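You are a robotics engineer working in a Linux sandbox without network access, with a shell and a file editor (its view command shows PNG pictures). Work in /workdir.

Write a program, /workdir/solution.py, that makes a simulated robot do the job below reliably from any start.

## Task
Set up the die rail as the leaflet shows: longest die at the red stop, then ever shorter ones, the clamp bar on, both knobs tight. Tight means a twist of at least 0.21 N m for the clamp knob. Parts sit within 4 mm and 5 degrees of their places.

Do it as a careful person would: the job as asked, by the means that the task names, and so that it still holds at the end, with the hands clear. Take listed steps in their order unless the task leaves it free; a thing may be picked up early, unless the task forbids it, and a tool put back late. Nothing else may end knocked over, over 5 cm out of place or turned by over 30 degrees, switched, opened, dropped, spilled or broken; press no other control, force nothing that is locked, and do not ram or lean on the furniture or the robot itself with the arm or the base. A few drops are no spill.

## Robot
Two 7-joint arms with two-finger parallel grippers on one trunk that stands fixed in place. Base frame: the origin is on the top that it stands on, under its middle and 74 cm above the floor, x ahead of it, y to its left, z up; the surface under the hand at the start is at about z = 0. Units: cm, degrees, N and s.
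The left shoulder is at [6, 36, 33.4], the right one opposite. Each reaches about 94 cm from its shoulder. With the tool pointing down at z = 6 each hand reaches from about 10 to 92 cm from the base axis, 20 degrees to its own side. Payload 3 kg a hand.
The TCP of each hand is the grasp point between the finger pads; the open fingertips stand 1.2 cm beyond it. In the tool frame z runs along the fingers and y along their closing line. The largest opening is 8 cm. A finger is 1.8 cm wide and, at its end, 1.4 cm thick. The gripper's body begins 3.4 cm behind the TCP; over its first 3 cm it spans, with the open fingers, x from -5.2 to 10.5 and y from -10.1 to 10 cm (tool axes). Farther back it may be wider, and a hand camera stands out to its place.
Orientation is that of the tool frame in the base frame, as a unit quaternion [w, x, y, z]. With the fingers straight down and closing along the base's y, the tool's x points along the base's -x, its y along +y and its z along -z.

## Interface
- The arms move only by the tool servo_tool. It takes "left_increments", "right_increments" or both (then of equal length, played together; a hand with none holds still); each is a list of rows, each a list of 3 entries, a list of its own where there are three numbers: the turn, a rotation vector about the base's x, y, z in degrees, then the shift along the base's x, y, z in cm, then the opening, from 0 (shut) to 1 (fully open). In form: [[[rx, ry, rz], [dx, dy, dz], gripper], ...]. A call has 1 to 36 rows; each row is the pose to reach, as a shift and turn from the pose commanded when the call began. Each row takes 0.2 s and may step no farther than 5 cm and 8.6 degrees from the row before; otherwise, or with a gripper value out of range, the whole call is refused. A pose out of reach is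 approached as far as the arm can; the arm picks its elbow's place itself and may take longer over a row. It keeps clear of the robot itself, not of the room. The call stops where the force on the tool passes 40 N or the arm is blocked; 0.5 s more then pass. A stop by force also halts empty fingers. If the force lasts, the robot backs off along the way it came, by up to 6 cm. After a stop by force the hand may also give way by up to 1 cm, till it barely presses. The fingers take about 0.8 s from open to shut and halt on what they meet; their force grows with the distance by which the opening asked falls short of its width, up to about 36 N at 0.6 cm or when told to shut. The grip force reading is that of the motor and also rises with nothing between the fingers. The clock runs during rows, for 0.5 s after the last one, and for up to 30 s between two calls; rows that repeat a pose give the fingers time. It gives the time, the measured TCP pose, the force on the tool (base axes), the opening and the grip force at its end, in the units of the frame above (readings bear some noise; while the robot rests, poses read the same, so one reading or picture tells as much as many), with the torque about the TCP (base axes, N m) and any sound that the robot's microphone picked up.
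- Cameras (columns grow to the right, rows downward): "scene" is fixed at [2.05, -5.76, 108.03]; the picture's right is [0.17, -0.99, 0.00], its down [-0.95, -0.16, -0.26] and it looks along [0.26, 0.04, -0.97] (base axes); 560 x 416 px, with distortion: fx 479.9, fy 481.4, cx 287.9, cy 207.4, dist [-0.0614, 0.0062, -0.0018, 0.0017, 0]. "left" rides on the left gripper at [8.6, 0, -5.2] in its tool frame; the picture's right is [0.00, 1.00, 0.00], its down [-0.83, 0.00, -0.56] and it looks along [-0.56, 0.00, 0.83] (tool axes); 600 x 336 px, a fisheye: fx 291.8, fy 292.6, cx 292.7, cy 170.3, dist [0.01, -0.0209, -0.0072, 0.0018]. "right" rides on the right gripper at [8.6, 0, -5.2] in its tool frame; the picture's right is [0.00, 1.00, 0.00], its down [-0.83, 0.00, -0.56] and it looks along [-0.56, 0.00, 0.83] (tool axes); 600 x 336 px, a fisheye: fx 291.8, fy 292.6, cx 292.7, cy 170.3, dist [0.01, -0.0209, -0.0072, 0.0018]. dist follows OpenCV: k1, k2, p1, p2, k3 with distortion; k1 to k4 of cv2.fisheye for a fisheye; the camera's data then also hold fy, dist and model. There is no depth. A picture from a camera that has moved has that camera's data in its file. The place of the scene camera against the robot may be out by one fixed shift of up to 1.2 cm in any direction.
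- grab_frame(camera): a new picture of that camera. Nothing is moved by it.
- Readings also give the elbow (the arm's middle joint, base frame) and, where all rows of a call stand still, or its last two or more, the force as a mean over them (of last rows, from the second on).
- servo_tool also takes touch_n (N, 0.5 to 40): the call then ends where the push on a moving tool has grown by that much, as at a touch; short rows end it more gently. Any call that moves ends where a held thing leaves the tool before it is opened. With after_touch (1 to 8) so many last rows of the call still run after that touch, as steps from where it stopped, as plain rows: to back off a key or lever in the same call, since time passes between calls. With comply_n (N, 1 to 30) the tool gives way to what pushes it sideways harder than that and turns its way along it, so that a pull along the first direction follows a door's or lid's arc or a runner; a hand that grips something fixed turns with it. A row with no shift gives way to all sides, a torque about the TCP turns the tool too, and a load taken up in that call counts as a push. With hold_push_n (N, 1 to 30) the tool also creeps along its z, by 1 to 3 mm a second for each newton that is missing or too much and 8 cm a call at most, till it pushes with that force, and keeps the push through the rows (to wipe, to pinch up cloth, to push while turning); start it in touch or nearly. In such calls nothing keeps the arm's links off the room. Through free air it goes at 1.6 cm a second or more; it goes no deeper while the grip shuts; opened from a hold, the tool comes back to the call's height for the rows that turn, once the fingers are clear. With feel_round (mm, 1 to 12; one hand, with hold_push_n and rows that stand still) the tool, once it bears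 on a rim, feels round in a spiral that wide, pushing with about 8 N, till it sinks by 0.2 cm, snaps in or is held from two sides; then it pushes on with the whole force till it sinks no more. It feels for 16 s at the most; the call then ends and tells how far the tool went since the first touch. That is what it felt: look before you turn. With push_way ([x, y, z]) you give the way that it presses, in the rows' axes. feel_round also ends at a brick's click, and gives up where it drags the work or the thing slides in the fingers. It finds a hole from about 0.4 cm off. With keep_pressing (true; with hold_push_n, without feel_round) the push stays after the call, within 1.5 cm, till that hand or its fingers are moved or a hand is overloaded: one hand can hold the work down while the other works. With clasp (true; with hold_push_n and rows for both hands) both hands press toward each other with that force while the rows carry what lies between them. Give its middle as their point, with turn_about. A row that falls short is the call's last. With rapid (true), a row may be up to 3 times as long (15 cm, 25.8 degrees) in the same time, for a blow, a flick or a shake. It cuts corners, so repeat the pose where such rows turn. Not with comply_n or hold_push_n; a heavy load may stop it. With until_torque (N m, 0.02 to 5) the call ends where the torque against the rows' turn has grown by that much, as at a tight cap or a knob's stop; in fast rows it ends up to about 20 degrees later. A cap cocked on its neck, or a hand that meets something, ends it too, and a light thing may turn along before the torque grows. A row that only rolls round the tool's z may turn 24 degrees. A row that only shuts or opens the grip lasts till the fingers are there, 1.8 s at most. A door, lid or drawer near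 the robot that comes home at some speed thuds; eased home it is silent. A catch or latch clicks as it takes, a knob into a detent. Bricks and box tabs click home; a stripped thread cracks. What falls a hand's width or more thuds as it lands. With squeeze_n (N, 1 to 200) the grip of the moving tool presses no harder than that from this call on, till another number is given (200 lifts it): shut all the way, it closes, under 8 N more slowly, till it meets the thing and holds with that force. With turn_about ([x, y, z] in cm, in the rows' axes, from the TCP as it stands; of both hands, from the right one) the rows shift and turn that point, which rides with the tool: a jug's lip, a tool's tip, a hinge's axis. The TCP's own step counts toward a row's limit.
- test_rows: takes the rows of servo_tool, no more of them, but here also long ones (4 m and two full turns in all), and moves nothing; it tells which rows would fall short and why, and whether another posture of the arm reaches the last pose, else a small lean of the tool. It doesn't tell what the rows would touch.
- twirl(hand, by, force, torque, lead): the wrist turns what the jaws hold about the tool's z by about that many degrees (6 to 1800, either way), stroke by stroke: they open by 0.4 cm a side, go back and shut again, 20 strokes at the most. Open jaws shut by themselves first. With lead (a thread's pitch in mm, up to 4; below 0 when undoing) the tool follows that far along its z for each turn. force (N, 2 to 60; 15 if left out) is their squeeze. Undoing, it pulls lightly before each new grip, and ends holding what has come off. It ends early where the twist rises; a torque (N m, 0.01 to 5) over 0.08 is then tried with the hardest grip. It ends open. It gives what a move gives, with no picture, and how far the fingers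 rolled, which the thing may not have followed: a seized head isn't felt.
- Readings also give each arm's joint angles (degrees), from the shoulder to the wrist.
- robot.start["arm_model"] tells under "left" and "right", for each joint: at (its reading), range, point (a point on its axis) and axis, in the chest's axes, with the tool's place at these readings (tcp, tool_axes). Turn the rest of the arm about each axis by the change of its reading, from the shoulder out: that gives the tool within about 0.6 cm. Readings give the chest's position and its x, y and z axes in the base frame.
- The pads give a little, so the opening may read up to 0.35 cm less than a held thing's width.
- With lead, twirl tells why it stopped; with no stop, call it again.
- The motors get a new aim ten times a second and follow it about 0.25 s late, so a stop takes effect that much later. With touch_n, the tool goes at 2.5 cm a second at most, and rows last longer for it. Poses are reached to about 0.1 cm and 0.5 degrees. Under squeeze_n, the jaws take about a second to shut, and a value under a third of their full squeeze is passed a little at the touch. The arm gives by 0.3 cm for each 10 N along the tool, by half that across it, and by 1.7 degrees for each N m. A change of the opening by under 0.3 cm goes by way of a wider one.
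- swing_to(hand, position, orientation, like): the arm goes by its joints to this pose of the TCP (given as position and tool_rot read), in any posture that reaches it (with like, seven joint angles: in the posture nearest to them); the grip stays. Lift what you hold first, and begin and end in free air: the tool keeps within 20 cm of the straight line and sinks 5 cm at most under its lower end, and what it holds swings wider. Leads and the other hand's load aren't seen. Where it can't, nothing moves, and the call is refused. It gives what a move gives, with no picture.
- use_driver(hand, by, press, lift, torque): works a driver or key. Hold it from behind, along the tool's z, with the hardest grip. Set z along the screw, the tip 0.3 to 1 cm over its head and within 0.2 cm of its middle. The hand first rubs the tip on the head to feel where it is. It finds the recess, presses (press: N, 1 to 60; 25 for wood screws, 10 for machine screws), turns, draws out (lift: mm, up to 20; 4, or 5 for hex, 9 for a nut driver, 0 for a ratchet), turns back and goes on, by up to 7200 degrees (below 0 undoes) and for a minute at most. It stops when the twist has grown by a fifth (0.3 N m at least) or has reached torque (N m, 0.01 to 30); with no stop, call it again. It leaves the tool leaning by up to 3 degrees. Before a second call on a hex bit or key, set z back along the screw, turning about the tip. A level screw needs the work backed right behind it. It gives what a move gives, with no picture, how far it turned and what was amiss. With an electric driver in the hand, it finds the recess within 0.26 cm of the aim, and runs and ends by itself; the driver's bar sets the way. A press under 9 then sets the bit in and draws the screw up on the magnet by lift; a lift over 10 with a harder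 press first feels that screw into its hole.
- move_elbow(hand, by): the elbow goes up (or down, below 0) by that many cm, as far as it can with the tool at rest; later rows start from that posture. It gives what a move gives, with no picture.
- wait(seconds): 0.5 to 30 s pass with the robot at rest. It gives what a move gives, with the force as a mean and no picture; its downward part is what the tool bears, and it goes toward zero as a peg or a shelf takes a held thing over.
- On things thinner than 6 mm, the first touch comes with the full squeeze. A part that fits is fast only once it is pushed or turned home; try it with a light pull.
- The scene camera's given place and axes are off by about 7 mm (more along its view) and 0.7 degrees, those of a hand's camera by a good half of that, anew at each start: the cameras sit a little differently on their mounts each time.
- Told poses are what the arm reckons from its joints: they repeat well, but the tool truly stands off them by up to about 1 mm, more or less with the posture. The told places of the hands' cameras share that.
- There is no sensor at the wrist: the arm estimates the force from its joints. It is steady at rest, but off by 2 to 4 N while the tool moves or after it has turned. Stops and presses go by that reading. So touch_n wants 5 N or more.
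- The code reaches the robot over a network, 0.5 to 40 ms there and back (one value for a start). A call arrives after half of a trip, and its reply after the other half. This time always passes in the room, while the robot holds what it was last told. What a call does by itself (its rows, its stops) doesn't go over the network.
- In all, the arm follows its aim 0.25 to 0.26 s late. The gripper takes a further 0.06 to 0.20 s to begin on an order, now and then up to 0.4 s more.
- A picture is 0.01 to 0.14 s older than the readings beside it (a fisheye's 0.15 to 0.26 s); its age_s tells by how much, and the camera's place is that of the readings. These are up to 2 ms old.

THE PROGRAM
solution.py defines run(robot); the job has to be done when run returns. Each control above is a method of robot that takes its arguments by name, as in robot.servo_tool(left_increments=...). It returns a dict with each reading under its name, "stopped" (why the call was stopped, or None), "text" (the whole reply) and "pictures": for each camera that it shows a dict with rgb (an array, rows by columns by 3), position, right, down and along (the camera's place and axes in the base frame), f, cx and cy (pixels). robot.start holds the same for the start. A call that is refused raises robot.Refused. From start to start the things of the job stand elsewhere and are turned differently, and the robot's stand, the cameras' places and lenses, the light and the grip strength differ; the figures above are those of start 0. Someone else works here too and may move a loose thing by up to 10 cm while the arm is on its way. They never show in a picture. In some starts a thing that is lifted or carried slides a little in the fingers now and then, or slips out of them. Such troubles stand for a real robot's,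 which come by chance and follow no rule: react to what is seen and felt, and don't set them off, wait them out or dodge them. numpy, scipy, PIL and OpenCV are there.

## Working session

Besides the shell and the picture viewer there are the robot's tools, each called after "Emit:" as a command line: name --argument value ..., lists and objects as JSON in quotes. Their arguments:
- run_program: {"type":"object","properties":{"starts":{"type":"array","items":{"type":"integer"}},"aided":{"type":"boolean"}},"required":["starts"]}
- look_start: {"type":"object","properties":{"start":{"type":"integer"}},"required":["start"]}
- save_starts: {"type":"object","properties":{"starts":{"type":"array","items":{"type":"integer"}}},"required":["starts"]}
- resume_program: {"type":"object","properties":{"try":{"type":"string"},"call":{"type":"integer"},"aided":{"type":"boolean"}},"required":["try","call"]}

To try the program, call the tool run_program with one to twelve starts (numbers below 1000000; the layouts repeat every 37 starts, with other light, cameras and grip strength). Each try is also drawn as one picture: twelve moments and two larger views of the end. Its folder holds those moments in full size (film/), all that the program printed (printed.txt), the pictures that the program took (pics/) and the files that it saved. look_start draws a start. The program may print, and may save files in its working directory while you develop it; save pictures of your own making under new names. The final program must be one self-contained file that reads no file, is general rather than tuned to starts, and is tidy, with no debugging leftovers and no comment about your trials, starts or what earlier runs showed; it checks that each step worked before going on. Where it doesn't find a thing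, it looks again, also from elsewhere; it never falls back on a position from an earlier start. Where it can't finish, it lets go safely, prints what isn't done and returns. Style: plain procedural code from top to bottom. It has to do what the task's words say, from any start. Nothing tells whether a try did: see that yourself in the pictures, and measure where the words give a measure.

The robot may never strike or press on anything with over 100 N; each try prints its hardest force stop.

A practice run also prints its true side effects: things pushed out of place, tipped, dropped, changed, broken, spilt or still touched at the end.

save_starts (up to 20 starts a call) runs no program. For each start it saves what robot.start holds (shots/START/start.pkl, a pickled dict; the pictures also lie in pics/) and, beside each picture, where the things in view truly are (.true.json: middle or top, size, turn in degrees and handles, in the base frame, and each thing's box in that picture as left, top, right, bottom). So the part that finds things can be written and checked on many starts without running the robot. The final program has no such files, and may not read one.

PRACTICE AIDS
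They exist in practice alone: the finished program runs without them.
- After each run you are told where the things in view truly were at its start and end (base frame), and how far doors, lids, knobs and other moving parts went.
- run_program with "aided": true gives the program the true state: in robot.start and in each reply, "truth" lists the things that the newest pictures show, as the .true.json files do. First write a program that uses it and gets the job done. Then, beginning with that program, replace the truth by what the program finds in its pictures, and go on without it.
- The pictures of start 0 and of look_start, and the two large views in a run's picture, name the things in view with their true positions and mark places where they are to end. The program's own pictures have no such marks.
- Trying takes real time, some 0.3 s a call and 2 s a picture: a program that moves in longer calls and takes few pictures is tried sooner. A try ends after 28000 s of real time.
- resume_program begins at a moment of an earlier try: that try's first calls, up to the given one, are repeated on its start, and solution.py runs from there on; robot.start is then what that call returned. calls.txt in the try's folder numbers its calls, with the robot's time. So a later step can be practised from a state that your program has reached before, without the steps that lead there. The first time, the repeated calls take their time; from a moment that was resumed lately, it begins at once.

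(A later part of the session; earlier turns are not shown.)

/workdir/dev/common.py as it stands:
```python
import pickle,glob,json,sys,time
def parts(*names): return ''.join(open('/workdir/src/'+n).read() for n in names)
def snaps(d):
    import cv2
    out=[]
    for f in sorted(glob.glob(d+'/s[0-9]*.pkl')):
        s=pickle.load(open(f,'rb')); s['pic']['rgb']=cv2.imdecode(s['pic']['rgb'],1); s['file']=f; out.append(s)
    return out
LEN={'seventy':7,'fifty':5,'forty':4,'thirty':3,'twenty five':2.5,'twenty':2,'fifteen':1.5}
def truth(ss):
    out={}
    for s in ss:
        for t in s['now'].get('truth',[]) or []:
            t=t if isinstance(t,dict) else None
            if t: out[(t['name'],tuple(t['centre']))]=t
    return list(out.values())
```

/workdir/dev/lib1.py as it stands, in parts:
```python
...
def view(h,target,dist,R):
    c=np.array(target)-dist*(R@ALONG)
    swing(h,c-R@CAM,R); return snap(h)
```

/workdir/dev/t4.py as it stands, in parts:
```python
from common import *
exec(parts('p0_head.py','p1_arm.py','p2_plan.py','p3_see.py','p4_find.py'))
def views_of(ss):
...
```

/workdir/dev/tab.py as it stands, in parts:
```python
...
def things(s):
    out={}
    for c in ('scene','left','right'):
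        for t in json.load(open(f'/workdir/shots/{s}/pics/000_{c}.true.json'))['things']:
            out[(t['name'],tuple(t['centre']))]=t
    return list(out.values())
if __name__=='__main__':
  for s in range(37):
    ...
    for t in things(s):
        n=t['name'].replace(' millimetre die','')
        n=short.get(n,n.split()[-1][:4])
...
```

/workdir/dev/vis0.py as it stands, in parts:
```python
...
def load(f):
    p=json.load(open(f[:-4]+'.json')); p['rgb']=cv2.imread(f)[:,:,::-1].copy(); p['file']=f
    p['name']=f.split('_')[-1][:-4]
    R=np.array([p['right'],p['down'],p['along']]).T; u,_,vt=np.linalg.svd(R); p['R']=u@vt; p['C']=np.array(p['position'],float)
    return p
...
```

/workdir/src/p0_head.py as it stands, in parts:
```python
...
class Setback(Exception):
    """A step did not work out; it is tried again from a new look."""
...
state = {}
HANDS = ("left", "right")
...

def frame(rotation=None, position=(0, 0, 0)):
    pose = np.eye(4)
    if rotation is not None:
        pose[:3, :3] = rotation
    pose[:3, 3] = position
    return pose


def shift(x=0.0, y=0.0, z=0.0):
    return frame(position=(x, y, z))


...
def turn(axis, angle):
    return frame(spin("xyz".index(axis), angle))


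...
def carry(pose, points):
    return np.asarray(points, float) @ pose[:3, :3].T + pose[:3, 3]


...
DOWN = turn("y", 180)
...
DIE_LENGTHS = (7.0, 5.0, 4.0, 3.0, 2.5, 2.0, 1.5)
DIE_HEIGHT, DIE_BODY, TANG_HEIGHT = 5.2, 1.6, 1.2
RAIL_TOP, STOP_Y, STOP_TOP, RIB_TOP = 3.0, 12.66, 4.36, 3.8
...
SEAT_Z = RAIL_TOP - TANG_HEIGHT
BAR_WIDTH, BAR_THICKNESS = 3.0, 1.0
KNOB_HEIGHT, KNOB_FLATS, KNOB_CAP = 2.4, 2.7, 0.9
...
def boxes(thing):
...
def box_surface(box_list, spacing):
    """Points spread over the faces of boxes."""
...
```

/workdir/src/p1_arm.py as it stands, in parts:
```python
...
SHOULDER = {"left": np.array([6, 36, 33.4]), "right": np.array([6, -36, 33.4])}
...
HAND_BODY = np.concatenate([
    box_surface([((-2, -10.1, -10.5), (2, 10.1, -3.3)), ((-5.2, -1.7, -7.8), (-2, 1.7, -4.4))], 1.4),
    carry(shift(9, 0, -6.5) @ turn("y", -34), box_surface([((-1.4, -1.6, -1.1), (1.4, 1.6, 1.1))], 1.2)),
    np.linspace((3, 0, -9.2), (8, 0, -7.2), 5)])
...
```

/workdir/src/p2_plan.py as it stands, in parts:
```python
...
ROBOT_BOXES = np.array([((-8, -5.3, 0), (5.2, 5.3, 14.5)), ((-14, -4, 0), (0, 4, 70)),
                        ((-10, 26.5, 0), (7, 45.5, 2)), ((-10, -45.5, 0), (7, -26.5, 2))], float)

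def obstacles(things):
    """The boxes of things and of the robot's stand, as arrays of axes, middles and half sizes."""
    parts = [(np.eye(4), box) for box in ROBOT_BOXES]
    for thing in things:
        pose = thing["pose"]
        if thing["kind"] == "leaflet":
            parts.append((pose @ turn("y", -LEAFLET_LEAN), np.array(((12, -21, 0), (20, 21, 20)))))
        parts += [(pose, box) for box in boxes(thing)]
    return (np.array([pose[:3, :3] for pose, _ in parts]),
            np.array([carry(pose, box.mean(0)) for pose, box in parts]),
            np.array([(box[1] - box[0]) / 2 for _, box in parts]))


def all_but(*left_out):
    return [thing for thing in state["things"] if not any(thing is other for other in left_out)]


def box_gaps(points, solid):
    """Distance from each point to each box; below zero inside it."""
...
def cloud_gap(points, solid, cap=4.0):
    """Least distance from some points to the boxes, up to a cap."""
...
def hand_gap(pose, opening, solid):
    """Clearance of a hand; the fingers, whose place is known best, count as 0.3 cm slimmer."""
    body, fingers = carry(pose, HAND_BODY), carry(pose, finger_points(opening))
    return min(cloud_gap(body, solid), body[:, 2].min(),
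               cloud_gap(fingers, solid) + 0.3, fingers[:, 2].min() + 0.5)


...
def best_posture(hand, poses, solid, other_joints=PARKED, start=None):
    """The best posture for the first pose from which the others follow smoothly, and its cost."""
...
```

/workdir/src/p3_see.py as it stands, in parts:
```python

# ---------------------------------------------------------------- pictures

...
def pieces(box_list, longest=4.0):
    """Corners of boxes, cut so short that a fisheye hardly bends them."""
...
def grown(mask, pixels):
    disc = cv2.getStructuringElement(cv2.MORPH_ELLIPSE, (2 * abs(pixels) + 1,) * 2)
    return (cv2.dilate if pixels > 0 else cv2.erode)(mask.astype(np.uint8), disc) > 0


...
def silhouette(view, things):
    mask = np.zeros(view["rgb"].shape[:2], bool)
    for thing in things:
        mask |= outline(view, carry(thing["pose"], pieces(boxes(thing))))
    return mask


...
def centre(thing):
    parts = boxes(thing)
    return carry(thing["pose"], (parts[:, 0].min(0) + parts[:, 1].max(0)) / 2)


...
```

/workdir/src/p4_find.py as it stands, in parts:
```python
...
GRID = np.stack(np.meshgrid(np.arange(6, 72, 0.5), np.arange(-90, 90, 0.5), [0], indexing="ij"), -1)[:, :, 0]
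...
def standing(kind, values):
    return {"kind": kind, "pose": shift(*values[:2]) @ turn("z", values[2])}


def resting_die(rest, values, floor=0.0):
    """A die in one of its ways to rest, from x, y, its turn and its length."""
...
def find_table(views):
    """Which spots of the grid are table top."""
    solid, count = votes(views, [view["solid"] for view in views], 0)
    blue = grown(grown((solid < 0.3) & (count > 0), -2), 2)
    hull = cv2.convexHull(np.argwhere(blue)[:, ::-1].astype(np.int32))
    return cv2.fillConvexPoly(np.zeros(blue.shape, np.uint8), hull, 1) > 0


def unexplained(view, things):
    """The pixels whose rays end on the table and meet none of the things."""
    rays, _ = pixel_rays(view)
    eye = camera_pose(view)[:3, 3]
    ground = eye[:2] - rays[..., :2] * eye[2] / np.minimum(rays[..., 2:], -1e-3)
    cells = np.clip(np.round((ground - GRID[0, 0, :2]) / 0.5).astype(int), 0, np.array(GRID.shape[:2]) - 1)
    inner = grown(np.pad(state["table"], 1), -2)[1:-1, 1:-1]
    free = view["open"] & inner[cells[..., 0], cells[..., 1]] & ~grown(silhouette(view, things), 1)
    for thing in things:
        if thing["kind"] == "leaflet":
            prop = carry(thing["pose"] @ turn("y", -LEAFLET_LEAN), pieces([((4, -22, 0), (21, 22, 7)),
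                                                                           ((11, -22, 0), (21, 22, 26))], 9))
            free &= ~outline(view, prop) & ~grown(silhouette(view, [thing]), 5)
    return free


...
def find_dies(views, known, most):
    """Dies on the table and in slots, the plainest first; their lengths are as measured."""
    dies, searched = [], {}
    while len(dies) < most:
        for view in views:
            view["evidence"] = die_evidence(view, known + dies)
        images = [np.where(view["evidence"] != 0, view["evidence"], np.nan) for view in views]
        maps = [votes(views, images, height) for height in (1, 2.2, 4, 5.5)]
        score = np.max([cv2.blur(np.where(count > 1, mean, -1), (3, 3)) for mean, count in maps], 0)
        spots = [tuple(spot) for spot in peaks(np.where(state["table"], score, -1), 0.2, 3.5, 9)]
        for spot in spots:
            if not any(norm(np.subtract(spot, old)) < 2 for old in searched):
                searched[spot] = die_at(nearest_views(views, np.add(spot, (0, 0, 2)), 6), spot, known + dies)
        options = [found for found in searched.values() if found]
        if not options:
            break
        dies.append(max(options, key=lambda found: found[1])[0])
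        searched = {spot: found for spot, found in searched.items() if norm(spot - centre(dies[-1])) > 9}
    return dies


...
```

View /workdir/dev/v.png

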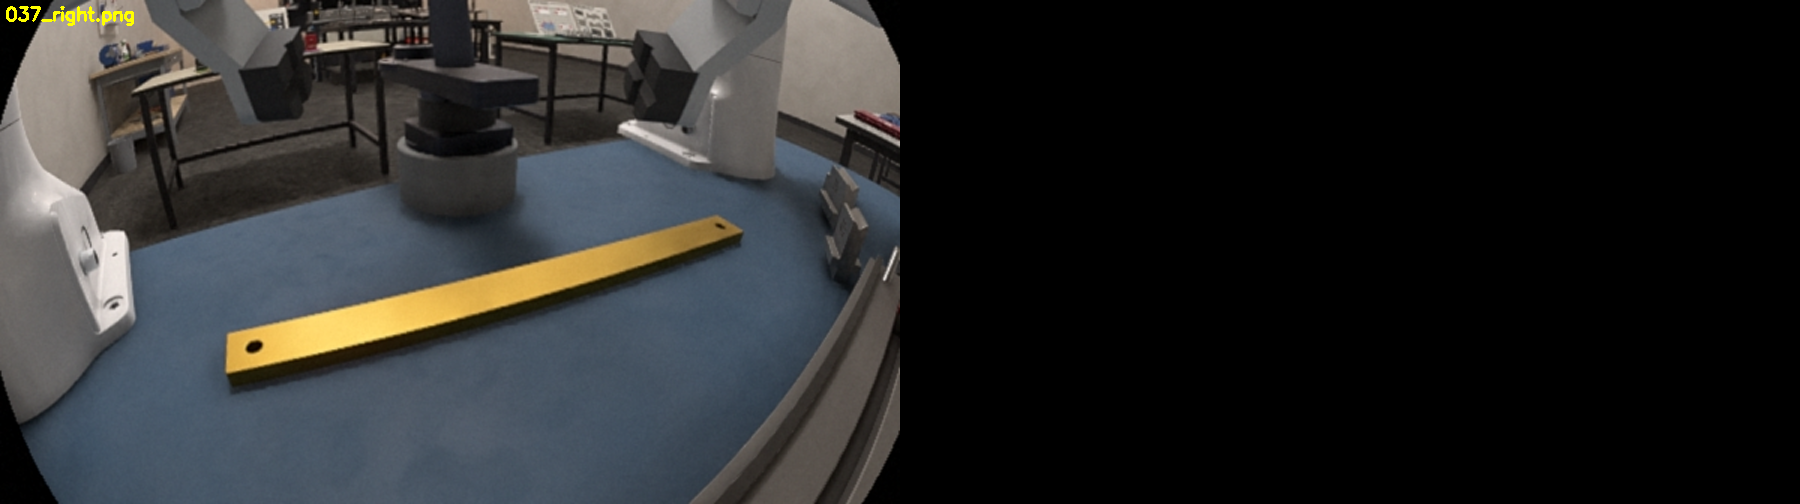

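```bash
cd /workdir/src; cat > p6_choose.py <<'E'


# ---------------------------------------------------------------- choosing grips and places

FREE_HEIGHT = 11.0
PAD_MIDDLE, PAD_HALF = 0.3, 0.9


def pad_pose(point, yaw, lean):
    """The tool with the middle of its pads at a point, leaning about its closing line."""
    return shift(*point) @ turn("z", yaw) @ turn("y", lean) @ DOWN @ shift(z=-PAD_MIDDLE)


def grips(thing):
    """Ways to hold a thing, the best first: the tool's pose in its frame, the width there and a cost."""
    ways = []
    if thing["kind"] == "die":
        half = thing["length"] / 2
        far = 0.45 if half < 1.6 else half - 1
        for height, lean, yaw in itertools.product((3.8, 4.35), range(-80, 81, 10), (0, 180)):
            cost = (lean / 30) ** 2 + (height - 3.8)
            for along in (0, far, -far):
                ways.append((pad_pose((along, 0, height), yaw, lean), DIE_BODY, cost + abs(along)))
            for across in (0, 0.5, -0.5):
                ways.append((pad_pose((0, across, height), yaw + 90, lean), 2 * half, cost + abs(across) + half / 2))
    elif thing["kind"] == "bar":
        for along, lean, yaw in itertools.product(np.arange(-9, 9.1, 1.5), range(-30, 31, 10), (90, -90)):
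            height = 0.2 + PAD_HALF * (np.cos(np.radians(lean)) + np.sin(np.radians(abs(lean))))
            ways.append((pad_pose((0, along, height), yaw, lean), BAR_WIDTH, (lean / 15) ** 2 + (along / 1.5) ** 2))
    else:
        for lean, yaw in itertools.product((0, 15, -15, 30, -30), range(0, 360, 60)):
            ways.append((pad_pose((0, 0, 1.75), yaw, lean), KNOB_FLATS, abs(lean) / 5))
    own = obstacles([{**thing, "pose": np.eye(4)}], [])
    ways = [{"pose": pose, "width": width, "cost": cost} for pose, width, cost in ways
            if cloud_gap(carry(pose, HAND_BODY), own) > 0.4]
    return sorted(ways, key=lambda grip: grip["cost"])


def lean_of(pose):
    return np.degrees(np.arccos(np.clip(-pose[2, 2], -1, 1)))


def lowest(thing):
    return carry(thing["pose"], pieces(boxes(thing), 50))[..., 2].min()


def stance(hand, thing, grip, margins, solid):
    """How a hand comes down on a thing that rests, or comes to rest, where it is; None if it can't."""
    pose = thing["pose"] @ grip["pose"]
    if lean_of(pose) > 76 or abs(pose[2, 1]) > 0.3:
        return None
    openings = [min(grip["width"] + margin, 8) for margin in margins]
    gaps = [hand_gap(pose, opening, solid) for opening in openings]
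    if max(gaps) < 0.55:
        return None
    choice = int(np.argmax(np.minimum(gaps, 1.2)))
    above = shift(z=FREE_HEIGHT - lowest(thing)) @ pose
    if min(hand_gap(shift(z=4) @ pose, openings[choice], solid) + 2, hand_gap(above, openings[choice], solid)) < 2.5:
        return None
    posture, cost = best_posture(hand, [above, pose], solid)
    if posture is None:
        return None
    cost += 4 * max(0, 1.2 - gaps[choice]) + choice + state["random"].uniform(0, state["setbacks"])
    return {"hand": hand, "grip": grip, "place": thing["pose"], "opening": openings[choice],
            "posture": posture, "cost": cost}


def pick_ups(thing, ways, solid, enough=40):
    """Some ways to pick a thing up, the best first."""
    found = []
    for grip in ways:
        found += [pick for hand in HANDS if (pick := stance(hand, thing, grip, (2.6, 1.3), solid))]
        if len(found) >= enough:
            break
    return sorted(found, key=lambda pick: pick["cost"] + pick["grip"]["cost"])


def plan_to_goal(thing, goal, things):
    """The best way to take a thing straight to its goal: a pick and a put, or None."""
    solid = obstacles(things)
    ways = [grip for grip in grips(thing) if grip["width"] == goal["width"] and lean_of(grip["pose"]) <= goal["lean"]]
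    best = (np.inf, None)
    for pick in pick_ups(thing, ways, solid):
        cost = pick["cost"] + pick["grip"]["cost"]
        if cost > best[0]:
            break
        for place in goal["places"]:
            put = stance(pick["hand"], {**thing, "pose": place}, pick["grip"], (1.0,), solid)
            if put and cost + put["cost"] < best[0]:
                best = (cost + put["cost"], (pick, put))
    return best[1]


def free_spots(thing, things):
    """Spots on the table with room round them, the roomiest and handiest first."""
    spots = GRID[::8, ::8][grown(np.pad(state["table"], 1), -14)[1:-1:8, 1:-1:8]]
    room = box_gaps(spots + (0, 0, 0.5), obstacles(things)).min(1)
    stretch = np.min([np.abs(norm(spots[:, :2] - SHOULDER[hand][:2], axis=1) - 44) for hand in HANDS], 0)
    cost = (stretch / 8) ** 2 + norm(spots - centre(thing), axis=1) / 15 + np.clip(11 - room, 0, None) / 2
    cost += state["random"].uniform(0, 0.5 * state["setbacks"], len(cost))
    return [spots[i] for i in np.argsort(cost) if room[i] > 5]


def plan_to_table(thing, things, useful):
    """A way to stand a thing upright on a free spot where useful(thing) holds: a pick and a put, or None."""
    solid = obstacles(things)
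    ways = [grip for grip in grips(thing) if hand_gap(grip["pose"], grip["width"], obstacles([], [])) > 0.55]
    picks = pick_ups(thing, ways, solid, 16)[:8]
    for spot in free_spots(thing, things)[:25] if picks else []:
        plans = []
        for yaw in range(0, 360, 30):
            there = {**thing, "pose": shift(*spot) @ turn("z", yaw)}
            if cloud_gap(carry(there["pose"], box_surface(boxes(thing), 1.5)), solid) > 2:
                plans += [(pick, put) for pick in picks
                          if (put := stance(pick["hand"], there, pick["grip"], (1.6,), solid))]
        plans.sort(key=lambda plan: plan[0]["cost"] + plan[0]["grip"]["cost"] + plan[1]["cost"])
        for pick, put in plans[:3]:
            if useful({**thing, "pose": put["place"]}):
                return pick, put
    return None


def plan_next_move(thing, goal):
    """What to carry next so that a thing gets to its goal: the thing, a pick, a put and whether that is it."""
    def plan_for(things):
        plan = plan_to_goal(thing, goal, things) if thing["pose"][2, 2] > 0.9 else None
        if plan:
            return (thing, *plan, True)
        plan = plan_to_table(thing, things, lambda there: plan_to_goal(there, goal, things))
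        return plan and (thing, *plan, False)

    move = plan_for(all_but(thing))
    loose = [other for other in all_but(thing) if other["kind"] in ("die", "bar", "knob") and not other.get("fitted")]
    near = sorted(loose, key=lambda other: box_gaps(centre(thing), obstacles([other], [])).min())[:3]
    for count in (1, 2, 3):
        for blocking in itertools.combinations(near, count):
            if not move and plan_for(all_but(thing, *blocking)):
                for other in blocking:
                    plan = not move and plan_to_table(other, all_but(other),
                                                      lambda there: norm(centre(there) - centre(thing)) > 16)
                    move = (other, *plan, False) if plan else move
    if not move:
        raise Setback(f"no way to take hold of the {name(thing)}")
    return move


def name(thing):
    return f"{thing['length'] * 10:.0f} mm die" if thing["kind"] == "die" else thing["kind"]
E
python3 - <<'E'
import re
p='/workdir/src/p2_plan.py'; s=open(p).read()
s=s.replace('''def obstacles(things):
    """The boxes of things and of the robot's stand, as arrays of axes, middles and half sizes."""
    parts = [(np.eye(4), box) for box in ROBOT_BOXES]''','''def obstacles(things, stand=ROBOT_BOXES):
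    """The boxes of things and of the robot's stand, as arrays of axes, middles and half sizes."""
    parts = [(np.eye(4), box) for box in stand]''')
s=s.replace('''    return (np.array([pose[:3, :3] for pose, _ in parts]),
            np.array([carry(pose, box.mean(0)) for pose, box in parts]),
            np.array([(box[1] - box[0]) / 2 for _, box in parts]))''','''    return (np.reshape([pose[:3, :3] for pose, _ in parts], (-1, 3, 3)),
            np.reshape([carry(pose, box.mean(0)) for pose, box in parts], (-1, 3)),
            np.reshape([(box[1] - box[0]) / 2 for _, box in parts], (-1, 3)))''')
s=s.replace("- 0.5)\n\n\n\ndef","- 0.5)\n\n\ndef")
open(p,'w').write(s)
E
cd ../dev; cat > t5.py <<'E'
from common import *
import tab
exec(parts('p0_head.py','p1_arm.py','p2_plan.py','p3_see.py','p4_find.py','p6_choose.py'))
def world(s,flip=0):
    K=[]
    for t in tab.things(s):
        n=t['name']; c=t['centre']; kind=n.split()[-1]
        if kind=='die':
            L=LEN[n.replace(' millimetre die','')]
            if t['tilt']==0: d=resting_die('foot',(c[0],c[1],t['yaw'],L),c[2]-2.6)
            elif t['tilt']>95: d=resting_die('side',(c[0],c[1],t['yaw']+flip-(90 if L==5 else 0),L))
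            else: d=resting_die('end',(c[0],c[1],t['yaw']+flip,L))
            K.append(d)
        elif kind=='leaflet':
            P=shift(c[0],c[1])@turn('z',t['yaw']+90)@shift(-9.7); K.append(dict(kind=kind,pose=P@turn('y',30)))
        elif kind=='knob': K.append(standing(kind,(c[0],c[1],t['yaw'])))
        else: K.append(standing(kind,(c[0],c[1],t['yaw']+90)))
    return K
def rail_of(s):
    import cv2
    P=pickle.load(open(f'/workdir/shots/{s}/start.pkl','rb'))['pictures']['scene']; im=P['rgb'].astype(float)
    red=((im[...,0]-im[...,1])/(im[...,0]+im[...,1]+12)>0.35).astype(np.uint8)
    n,lab,st,ce=cv2.connectedComponentsWithStats(red); out=[]
    for (u,v),a in zip(ce[1:],st[1:,4]):
        r=np.array(P['right'])*(u-P['cx'])/P['f']+np.array(P['down'])*(v-P['cy'])/P['f']+P['along']; p=P['position']+r*(4.3-P['position'][2])/r[2]
        if a>15 and 20<p[0]<37.5: out.append(p[:2]-(0.7,13.5))
    return max(out,key=lambda p:p[1]) if out else None
def desc(p): 
    g=p['grip']; T=p['place']@g['pose']
    return f"{p['hand'][0]} w{g['width']} at{g['pose'][:3,3].round(1).tolist()} lean{lean_of(T):.0f} c{p['cost']:.1f}"
if __name__=='__main__':
  for s in eval(sys.argv[1]):
    r=rail_of(s); r=(34,0) if r is None else r
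    rail=standing('rail',(*r,0)); K=world(s)
    state.update(things=[rail]+K,random=np.random.default_rng(0),setbacks=0,table=(GRID[...,0]<70)&(np.abs(GRID[...,1]-r[1])<66))
    t0=time.time(); out=[]; y=STOP_Y
    for L in list(DIE_LENGTHS)+['bar','knob','knob']:
        ds=[k for k in K if (k.get('length')==L or k['kind']==L) and not k.get('fitted')]
        if L=='bar': goal=dict(width=3.0,lean=31,places=[rail['pose']@shift(0,0,7)@turn('z',a) for a in (0,180)])
        elif L=='knob':
            yk=-16.5 if any(k.get('fitted') and k['kind']=='knob' for k in K) else 16.5
            goal=dict(width=2.7,lean=1,places=[rail['pose']@shift(-2.4,yk,4.8)@turn('z',a) for a in range(0,360,30)])
        else: goal=dict(width=1.6,lean=31,places=[rail['pose']@shift(0,y-L/2,SEAT_Z)@turn('z',a) for a in (90,-90)]); y-=L
        if not ds:
            if L not in('bar','knob'): state['things'].append(dict(kind='die',length=L,pose=goal['places'][0],fitted=True))
            continue
        d=ds[0]
        for i in range(4):
            try: th,pick,put,last=plan_next_move(d,goal)
            except Setback as e: out.append('FAIL '+str(e)); break
            if not last or pick['cost']+put['cost']+pick['grip']['cost']>7: out.append(f"{name(th)}@{centre(th)[:2].round().tolist()}: {desc(pick)} -> {'goal' if last else put['place'][:2,3].tolist()} lean{lean_of(put['place']@put['grip']['pose']):.0f} c{put['cost']:.1f}")
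            th['pose']=put['place']
            if last: break
        d['pose']=goal['places'][0] if L!='bar' else rail['pose']@shift(-2.4,0,3.8); d['fitted']=True
    print(s,np.round(r,1),f'{time.time()-t0:.0f}s'); [print('    ',o) for o in out]
E
python3 t5.py "range(0,8)"
```

```text
0 [35.2 -1.3] 11s
     50 mm die@[19.0, -34.0]: l w5.0 at[0.0, 0.6, 4.1] lean30 c1.9 -> [46.0, -26.0] lean30 c0.1
     25 mm die@[26.0, -22.0]: l w1.6 at[-0.6, 0.0, 4.6] lean50 c4.8 -> [46.0, -22.0] lean40 c3.3
     FAIL no way to take hold of the 20 mm die
     bar@[15.0, -2.0]: l w3.0 at[0.0, 7.6, 1.5] lean10 c2.7 -> goal lean10 c0.1
     knob@[46.0, -12.0]: r w2.7 at[-0.0, 0.1, 2.0] lean15 c0.4 -> [50.0, -26.0] lean15 c0.2
1 [33.9  0.4] 7s
     20 mm die@[21.0, 38.0]: r w2.0 at[-0.0, 0.4, 4.1] lean30 c1.2 -> [50.0, 38.0] lean30 c0.1
2 [33.5 -0.6] 10s
     FAIL no way to take hold of the 50 mm die
     FAIL no way to take hold of the bar
3 [34.   2.4] 9s
     FAIL no way to take hold of the bar
4 [33.7  0.4] 7s
     70 mm die@[18.0, 24.0]: r w7.0 at[-0.0, -0.1, 4.1] lean20 c0.2 -> [50.0, 34.0] lean20 c0.1
5 [ 35.6 -20.8] 4s
     15 mm die@[19.0, -53.0]: r w1.6 at[-0.1, 0.0, 4.6] lean30 c1.9 -> goal lean30 c3.7
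6 [33.8  4.5] 5s
     20 mm die@[53.0, 45.0]: l w1.6 at[-0.7, 0.0, 4.0] lean30 c3.2 -> [46.0, 54.0] lean60 c0.0
7 [32.4  1.6] 5s
```

```bash
cd /workdir/src; python3 - <<'E'
p='p6_choose.py'; s=open(p).read()
s=s.replace("itertools.product((3.8, 4.35), range(-80, 81, 10), (0, 180))","itertools.product((3.9, 4.5), range(-110, 111, 10), (0, 180))").replace("(height - 3.8)","(height - 3.9)")
i=s.index("def plan_to_table"); j=s.index("def name(")
s=s[:i]+'''def plan_to_table(thing, things, useful, upright):
    """A pick and a put that take a thing, upright or as it lies, to a free spot where useful(thing) holds."""
    solid = obstacles(things)
    rest = {**thing, "pose": np.eye(4) if upright else frame(thing["pose"][:3, :3])}
    rest = shift(*(-centre(rest)[:2]), -lowest(rest)) @ rest["pose"]
    ways = [grip for grip in grips(thing) if lean_of(rest @ grip["pose"]) < STEEPEST
            and hand_gap(rest @ grip["pose"], grip["width"], obstacles([], [])) > LEAST_GAP]
    picks = pick_ups(thing, ways, solid, 16)[:6]
    for spot in free_spots(thing, things)[:25] if picks else []:
        plans = []
        for yaw in range(0, 360, 30):
            there = {**thing, "pose": shift(*spot) @ turn("z", yaw) @ rest}
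            outer = carry(there["pose"], box_surface(boxes(thing), 1.5))
            if cloud_gap(outer, solid) > 2 and on_table(outer).all():
                plans += [(pick, put) for pick in picks
                          if (put := stance(pick["hand"], there, pick["grip"], (1.6,), solid))]
        plans.sort(key=lambda plan: plan[0]["cost"] + plan[0]["grip"]["cost"] + plan[1]["cost"])
        for pick, put in plans[:3]:
            if useful({**thing, "pose": put["place"]}):
                return pick, put
    return None


def plan_towards(thing, goal, things, moves=3):
    """The first of some moves that take a thing to its goal: a pick, a put and whether that is the goal."""
    stands = thing["pose"][2, 2] > 0.9
    plan = plan_to_goal(thing, goal, things) if stands else None
    if plan:
        return (*plan, True)
    if moves > 1:
        plan = plan_to_table(thing, things, lambda there: plan_towards(there, goal, things, 1), True)
    if moves > 2 and not plan and not stands:
        plan = plan_to_table(thing, things, lambda there: plan_towards(there, goal, things, 2), False)
    return plan and (*plan, False)


def plan_next_move(thing, goal):
    """What to carry next so that a thing gets to its goal: that thing, or a loose one that is in the way."""
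    move = plan_towards(thing, goal, all_but(thing))
    if move:
        return (thing, *move)
    loose = [other for other in all_but(thing) if other["kind"] in ("die", "bar", "knob") and not other.get("fitted")]
    near = sorted(loose, key=lambda other: box_gaps(centre(thing), obstacles([other], [])).min())[:3]
    for blocking in itertools.chain(*[itertools.combinations(near, count) for count in (1, 2, 3)]):
        if plan_towards(thing, goal, all_but(thing, *blocking)):
            for other in blocking:
                plan = plan_to_table(other, all_but(other), lambda there: norm(centre(there) - centre(thing)) > 18, False)
                if plan:
                    return (other, *plan, False)
    raise Setback(f"no way to take hold of the {name(thing)}")


'''+s[j:]
s=s.replace("FREE_HEIGHT = 11.0\n","FREE_HEIGHT, LEAST_GAP, STEEPEST = 11.0, 0.55, 76\n").replace("lean_of(pose) > 76","lean_of(pose) > STEEPEST").replace("max(gaps) < 0.55","max(gaps) < LEAST_GAP")
s=s.replace('''def free_spots(thing, things):
    """Spots on the table with room round them, the roomiest and handiest first."""
    spots = GRID[::8, ::8][grown(np.pad(state["table"], 1), -14)[1:-1:8, 1:-1:8]]
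''','''def free_spots(thing, things):
    """Spots on the table with room round them, the roomiest and handiest first."""
    spots = GRID[::8, ::8][on_table(GRID[::8, ::8], 8)]
''').replace("on_table(outer).all()","on_table(outer, 3).all()")
open(p,'w').write(s)
p='p4_find.py'; s=open(p).read()
s=s.replace('''    cells = np.clip(np.round((ground - GRID[0, 0, :2]) / 0.5).astype(int), 0, np.array(GRID.shape[:2]) - 1)
    inner = grown(np.pad(state["table"], 1), -2)[1:-1, 1:-1]
    free = view["open"] & inner[cells[..., 0], cells[..., 1]] & ~grown(silhouette(view, things), 1)''','''    free = view["open"] & on_table(ground, 1.2) & ~grown(silhouette(view, things), 1)''')
s=s.replace('''    """Which spots of the grid are table top."""''','''    """For each spot of the grid: how far it lies within the table top."""''')
s=s.replace('''    return cv2.fillConvexPoly(np.zeros(blue.shape, np.uint8), hull, 1) > 0
''','''    top = cv2.fillConvexPoly(np.zeros(blue.shape, np.uint8), hull, 1)
    return 0.5 * cv2.distanceTransform(np.pad(top, 1), cv2.DIST_L2, 5)[1:-1, 1:-1]


def on_table(points, margin):
    cells = np.clip(np.round((points[..., :2] - GRID[0, 0, :2]) / 0.5).astype(int), 0, np.array(GRID.shape[:2]) - 1)
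    return state["table"][cells[..., 0], cells[..., 1]] > margin
''')
s=s.replace('np.where(state["table"], score, -1)','np.where(state["table"] > 0, score, -1)')
open(p,'w').write(s)
p='../dev/t5.py'; s=open(p).read()
s=s.replace("table=(GRID[...,0]<70)&(np.abs(GRID[...,1]-r[1])<66))","table=np.minimum(np.minimum(72-GRID[...,0],GRID[...,0]-5),66-np.abs(GRID[...,1]-r[1])))")
open(p,'w').write(s)
E
cd ../dev; (OMP_NUM_THREADS=1 OPENBLAS_NUM_THREADS=1 python3 t5.py "range(0,37,2)" > a.txt &  OMP_NUM_THREADS=1 OPENBLAS_NUM_THREADS=1 python3 t5.py "range(1,37,2)" > b.txt; wait); cat a.txt b.txt | cut -c1-110
```

```text
0 [35.2 -1.3] 13s
     50 mm die@[19.0, -34.0]: l w5.0 at[0.0, 0.6, 4.2] lean30 c1.9 -> [46.0, -26.0] lean30 c0.1
     25 mm die@[26.0, -22.0]: l w1.6 at[-0.6, 0.0, 4.7] lean50 c4.3 -> [46.0, -22.0] lean40 c3.3
     20 mm die@[21.0, 45.0]: l w1.6 at[-0.7, 0.0, 4.1] lean40 c4.1 -> [43.40039599259338, 53.95462374326306] l
     20 mm die@[46.0, 54.0]: l w1.6 at[-0.7, 0.0, 4.0] lean30 c3.0 -> [46.0, 54.0] lean60 c0.0
     bar@[15.0, -2.0]: l w3.0 at[0.0, 7.6, 1.5] lean10 c2.7 -> goal lean10 c0.1
     knob@[46.0, -12.0]: r w2.7 at[-0.0, 0.1, 2.0] lean15 c0.4 -> [50.0, -26.0] lean15 c0.2
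2 [33.5 -0.6] 10s
     50 mm die@[43.0, -26.0]: l w5.0 at[0.0, 0.8, 4.0] lean32 c3.9 -> [56.19998034910186, -39.27015924676584] 
     50 mm die@[54.0, -38.0]: r w5.0 at[0.0, 0.8, 4.6] lean32 c4.9 -> [54.0, -38.0] lean70 c0.0
     FAIL no way to take hold of the bar
4 [33.7  0.4] 6s
     70 mm die@[18.0, 24.0]: r w7.0 at[-0.0, -0.1, 4.2] lean20 c0.2 -> [50.0, 34.0] lean20 c0.1
6 [33.8  4.5] 5s
     20 mm die@[53.0, 45.0]: l w1.6 at[-0.7, 0.0, 4.0] lean30 c3.2 -> [46.0, 54.0] lean60 c0.0
8 [29.8  4.4] 5s
     bar@[12.0, 2.0]: r w3.0 at[-0.0, -9.0, 1.4] lean0 c3.7 -> goal lean0 c0.1
     knob@[35.0, -11.0]: l w2.7 at[-0.0, 0.1, 2.0] lean15 c3.3 -> [42.0, -6.0] lean15 c0.3
10 [33.3  1. ] 7s
     30 mm die@[16.0, -45.0]: r w3.0 at[0.0, 0.3, 4.0] lean60 c0.7 -> [46.0, -54.0] lean60 c0.0
12 [36.3 -0.2] 8s
     70 mm die@[23.0, 32.0]: r w7.0 at[-0.0, -0.2, 4.2] lean30 c0.2 -> [50.0, 38.0] lean30 c0.2
     knob@[42.0, -8.0]: r w2.7 at[-0.0, 0.1, 2.0] lean15 c0.3 -> [50.0, -30.0] lean15 c0.2
14 [35.  9.] 6s
     20 mm die@[35.0, 64.0]: l w1.6 at[-0.7, 0.0, 4.0] lean30 c5.0 -> [50.0, 54.0] lean60 c0.0
16 [34.5  1.7] 4s
     bar@[15.0, -4.0]: l w3.0 at[0.0, 7.6, 1.5] lean10 c2.8 -> goal lean10 c0.1
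18 [34.  -0.7] 8s
     FAIL no way to take hold of the bar
20 [35.7 -1.5] 7s
     FAIL no way to take hold of the 30 mm die
22 [27.3 -2.5] 45s
     25 mm die@[23.0, -20.0]: l w2.5 at[0.0, 0.1, 4.8] lean10 c1.9 -> [54.0, -30.0] lean10 c0.1
     FAIL no way to take hold of the 30 mm die
     20 mm die@[43.0, 52.0]: l w2.0 at[0.0, 0.8, 4.6] lean32 c7.0 -> [50.0, 54.0] lean70 c0.0
     bar@[17.0, -4.0]: l w3.0 at[-0.0, -9.0, 1.4] lean0 c2.7 -> goal lean0 c0.1
24 [32.9 -4.4] 4s
     30 mm die@[22.0, -46.0]: r w1.6 at[-0.6, 0.0, 4.8] lean30 c7.6 -> goal lean30 c1.9
26 [ 35.1 -21.2] 5s
     50 mm die@[17.0, -47.0]: r w1.6 at[-1.6, 0.0, 4.8] lean30 c10.7 -> goal lean30 c3.1
     knob@[42.0, -17.0]: r w2.7 at[-0.0, 0.1, 2.0] lean15 c0.2 -> [46.0, -14.0] lean15 c0.2
28 [34.4 -0.1] 4s
     15 mm die@[24.0, -34.0]: l w1.6 at[-0.5, 0.0, 4.8] lean10 c4.5 -> goal lean10 c1.6
30 [34.4 11.1] 4s
32 [33.5  0.6] 12s
     40 mm die@[20.0, 24.0]: r w4.0 at[0.0, 0.8, 4.0] lean32 c2.9 -> [55.27015924676584, 36.19998034910186] le
     40 mm die@[54.0, 34.0]: l w4.0 at[0.0, 0.8, 4.0] lean32 c2.9 -> [54.0, 38.0] lean70 c2.3
     30 mm die@[40.0, -52.0]: r w3.0 at[0.0, 0.8, 3.8] lean2 c0.5 -> [51.47359763697379, -33.73446441166073] l
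     30 mm die@[54.0, -34.0]: r w3.0 at[0.0, 0.8, 4.6] lean32 c2.7 -> [54.0, -34.0] lean70 c0.1
     FAIL no way to take hold of the 20 mm die
34 [32.2 -0.7] 5s
     20 mm die@[30.0, 51.0]: l w1.6 at[-0.7, 0.0, 4.0] lean30 c4.4 -> [46.0, 54.0] lean60 c0.0
     bar@[14.0, -7.0]: l w3.0 at[0.0, 3.1, 1.6] lean20 c5.0 -> goal lean20 c0.1
36 [34.  -5.7] 6s
     50 mm die@[17.0, -40.0]: r w5.0 at[-0.0, -0.8, 4.0] lean60 c2.7 -> [38.0, -62.0] lean60 c0.0
1 [33.9  0.4] 7s
     20 mm die@[21.0, 38.0]: r w2.0 at[-0.0, 0.4, 4.2] lean30 c1.1 -> [50.0, 38.0] lean30 c0.1
3 [34.   2.4] 9s
     FAIL no way to take hold of the bar
5 [ 35.6 -20.8] 4s
7 [32.4  1.6] 4s
9 [34.2  5. ] 4s
     bar@[24.0, 9.0]: l w3.0 at[0.0, -9.1, 1.5] lean10 c2.6 -> goal lean10 c0.1
11 [33.1 -0.1] 6s
     30 mm die@[18.0, -50.0]: r w3.0 at[-0.0, -0.2, 4.1] lean40 c1.8 -> [42.0, -58.0] lean40 c0.0
     20 mm die@[23.0, 39.0]: l w1.6 at[0.6, 0.0, 4.2] lean30 c6.8 -> goal lean30 c1.6
     bar@[22.0, -8.0]: l w3.0 at[0.0, -9.2, 1.7] lean30 c3.9 -> goal lean30 c0.2
13 [33.3 10.1] 6s
     70 mm die@[33.0, 44.0]: l w7.0 at[0.0, 0.3, 3.8] lean2 c8.6 -> [35.46122899985747, 66.08865583688831] lea
     70 mm die@[38.0, 66.0]: l w7.0 at[0.0, 0.8, 4.6] lean32 c3.0 -> [38.0, 66.0] lean70 c0.1
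15 [34.  -4.1] 8s
     50 mm die@[24.0, -33.0]: l w5.0 at[0.0, 0.8, 3.9] lean12 c6.0 -> [50.785001585626254, -36.415986456738395
     50 mm die@[50.0, -34.0]: r w5.0 at[0.0, 0.8, 4.6] lean32 c4.1 -> [50.0, -34.0] lean70 c0.1
     20 mm die@[29.0, 47.0]: l w1.6 at[-0.7, 0.0, 4.0] lean30 c2.9 -> [46.0, 50.0] lean60 c0.0
     bar@[15.0, -7.0]: l w3.0 at[-0.0, -4.6, 1.5] lean10 c2.8 -> goal lean10 c0.1
17 [35.   3.7] 6s
     70 mm die@[40.0, 35.0]: l w7.0 at[0.0, 0.8, 4.6] lean32 c7.5 -> [50.0, 42.0] lean70 c0.0
     40 mm die@[46.0, 18.0]: l w4.0 at[-0.0, -0.1, 4.2] lean10 c0.0 -> [50.0, 42.0] lean10 c0.0
     knob@[46.0, 2.0]: r w2.7 at[0.0, -0.1, 2.0] lean15 c0.4 -> [18.0, 6.0] lean15 c0.4
19 [ 34.5 -18.9] 7s
     25 mm die@[49.0, -38.0]: r w2.5 at[-0.0, -0.1, 4.2] lean10 c0.0 -> [50.0, -54.0] lean10 c0.0
     15 mm die@[20.0, -44.0]: r w1.6 at[0.6, 0.0, 4.8] lean30 c7.6 -> goal lean30 c3.0
     knob@[41.0, -14.0]: r w2.7 at[-0.0, -0.1, 2.0] lean15 c2.6 -> [46.0, -14.0] lean15 c0.2
21 [33.7  0.7] 4s
23 [34.4 -0.3] 9s
     40 mm die@[51.0, 30.0]: l w4.0 at[0.0, 0.8, 4.6] lean32 c2.5 -> [54.0, 38.0] lean70 c0.0
     FAIL no way to take hold of the bar
25 [35.5 -5.1] 4s
27 [34.9 -1.1] 4s
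29 [ 33.7 -19.3] 8s
     50 mm die@[22.0, -50.0]: r w1.6 at[1.6, 0.0, 4.8] lean30 c2.7 -> goal lean30 c2.0
     knob@[39.0, -23.0]: r w2.7 at[0.1, -0.1, 2.0] lean30 c2.6 -> [18.0, -6.0] lean30 c0.9
     knob@[44.0, -39.0]: r w2.7 at[0.0, -0.1, 2.0] lean15 c0.5 -> [18.0, -10.0] lean15 c1.5
31 [34.6  0.3] 7s
     20 mm die@[19.0, 43.0]: l w2.0 at[-0.0, -0.3, 4.0] lean60 c0.1 -> [42.0, 58.0] lean60 c0.0
     bar@[12.0, 2.0]: r w3.0 at[0.0, 4.6, 1.7] lean30 c4.1 -> goal lean30 c0.2
33 [34.4 -0.1] 8s
     50 mm die@[17.0, -23.0]: l w5.0 at[0.0, 0.8, 4.6] lean32 c2.9 -> [22.0, -10.0] lean70 c4.5
     25 mm die@[26.0, -24.0]: l w2.5 at[0.0, 0.8, 3.8] lean2 c0.6 -> [44.926415013995886, -28.30231043224098] 
     25 mm die@[46.0, -26.0]: r w2.5 at[0.0, 0.8, 4.0] lean32 c2.8 -> [54.0, -42.0] lean70 c2.4
     bar@[13.0, 2.0]: r w3.0 at[0.0, -4.6, 1.6] lean20 c2.6 -> goal lean20 c0.2
35 [33.6 20.1] 8s
     FAIL no way to take hold of the bar
```

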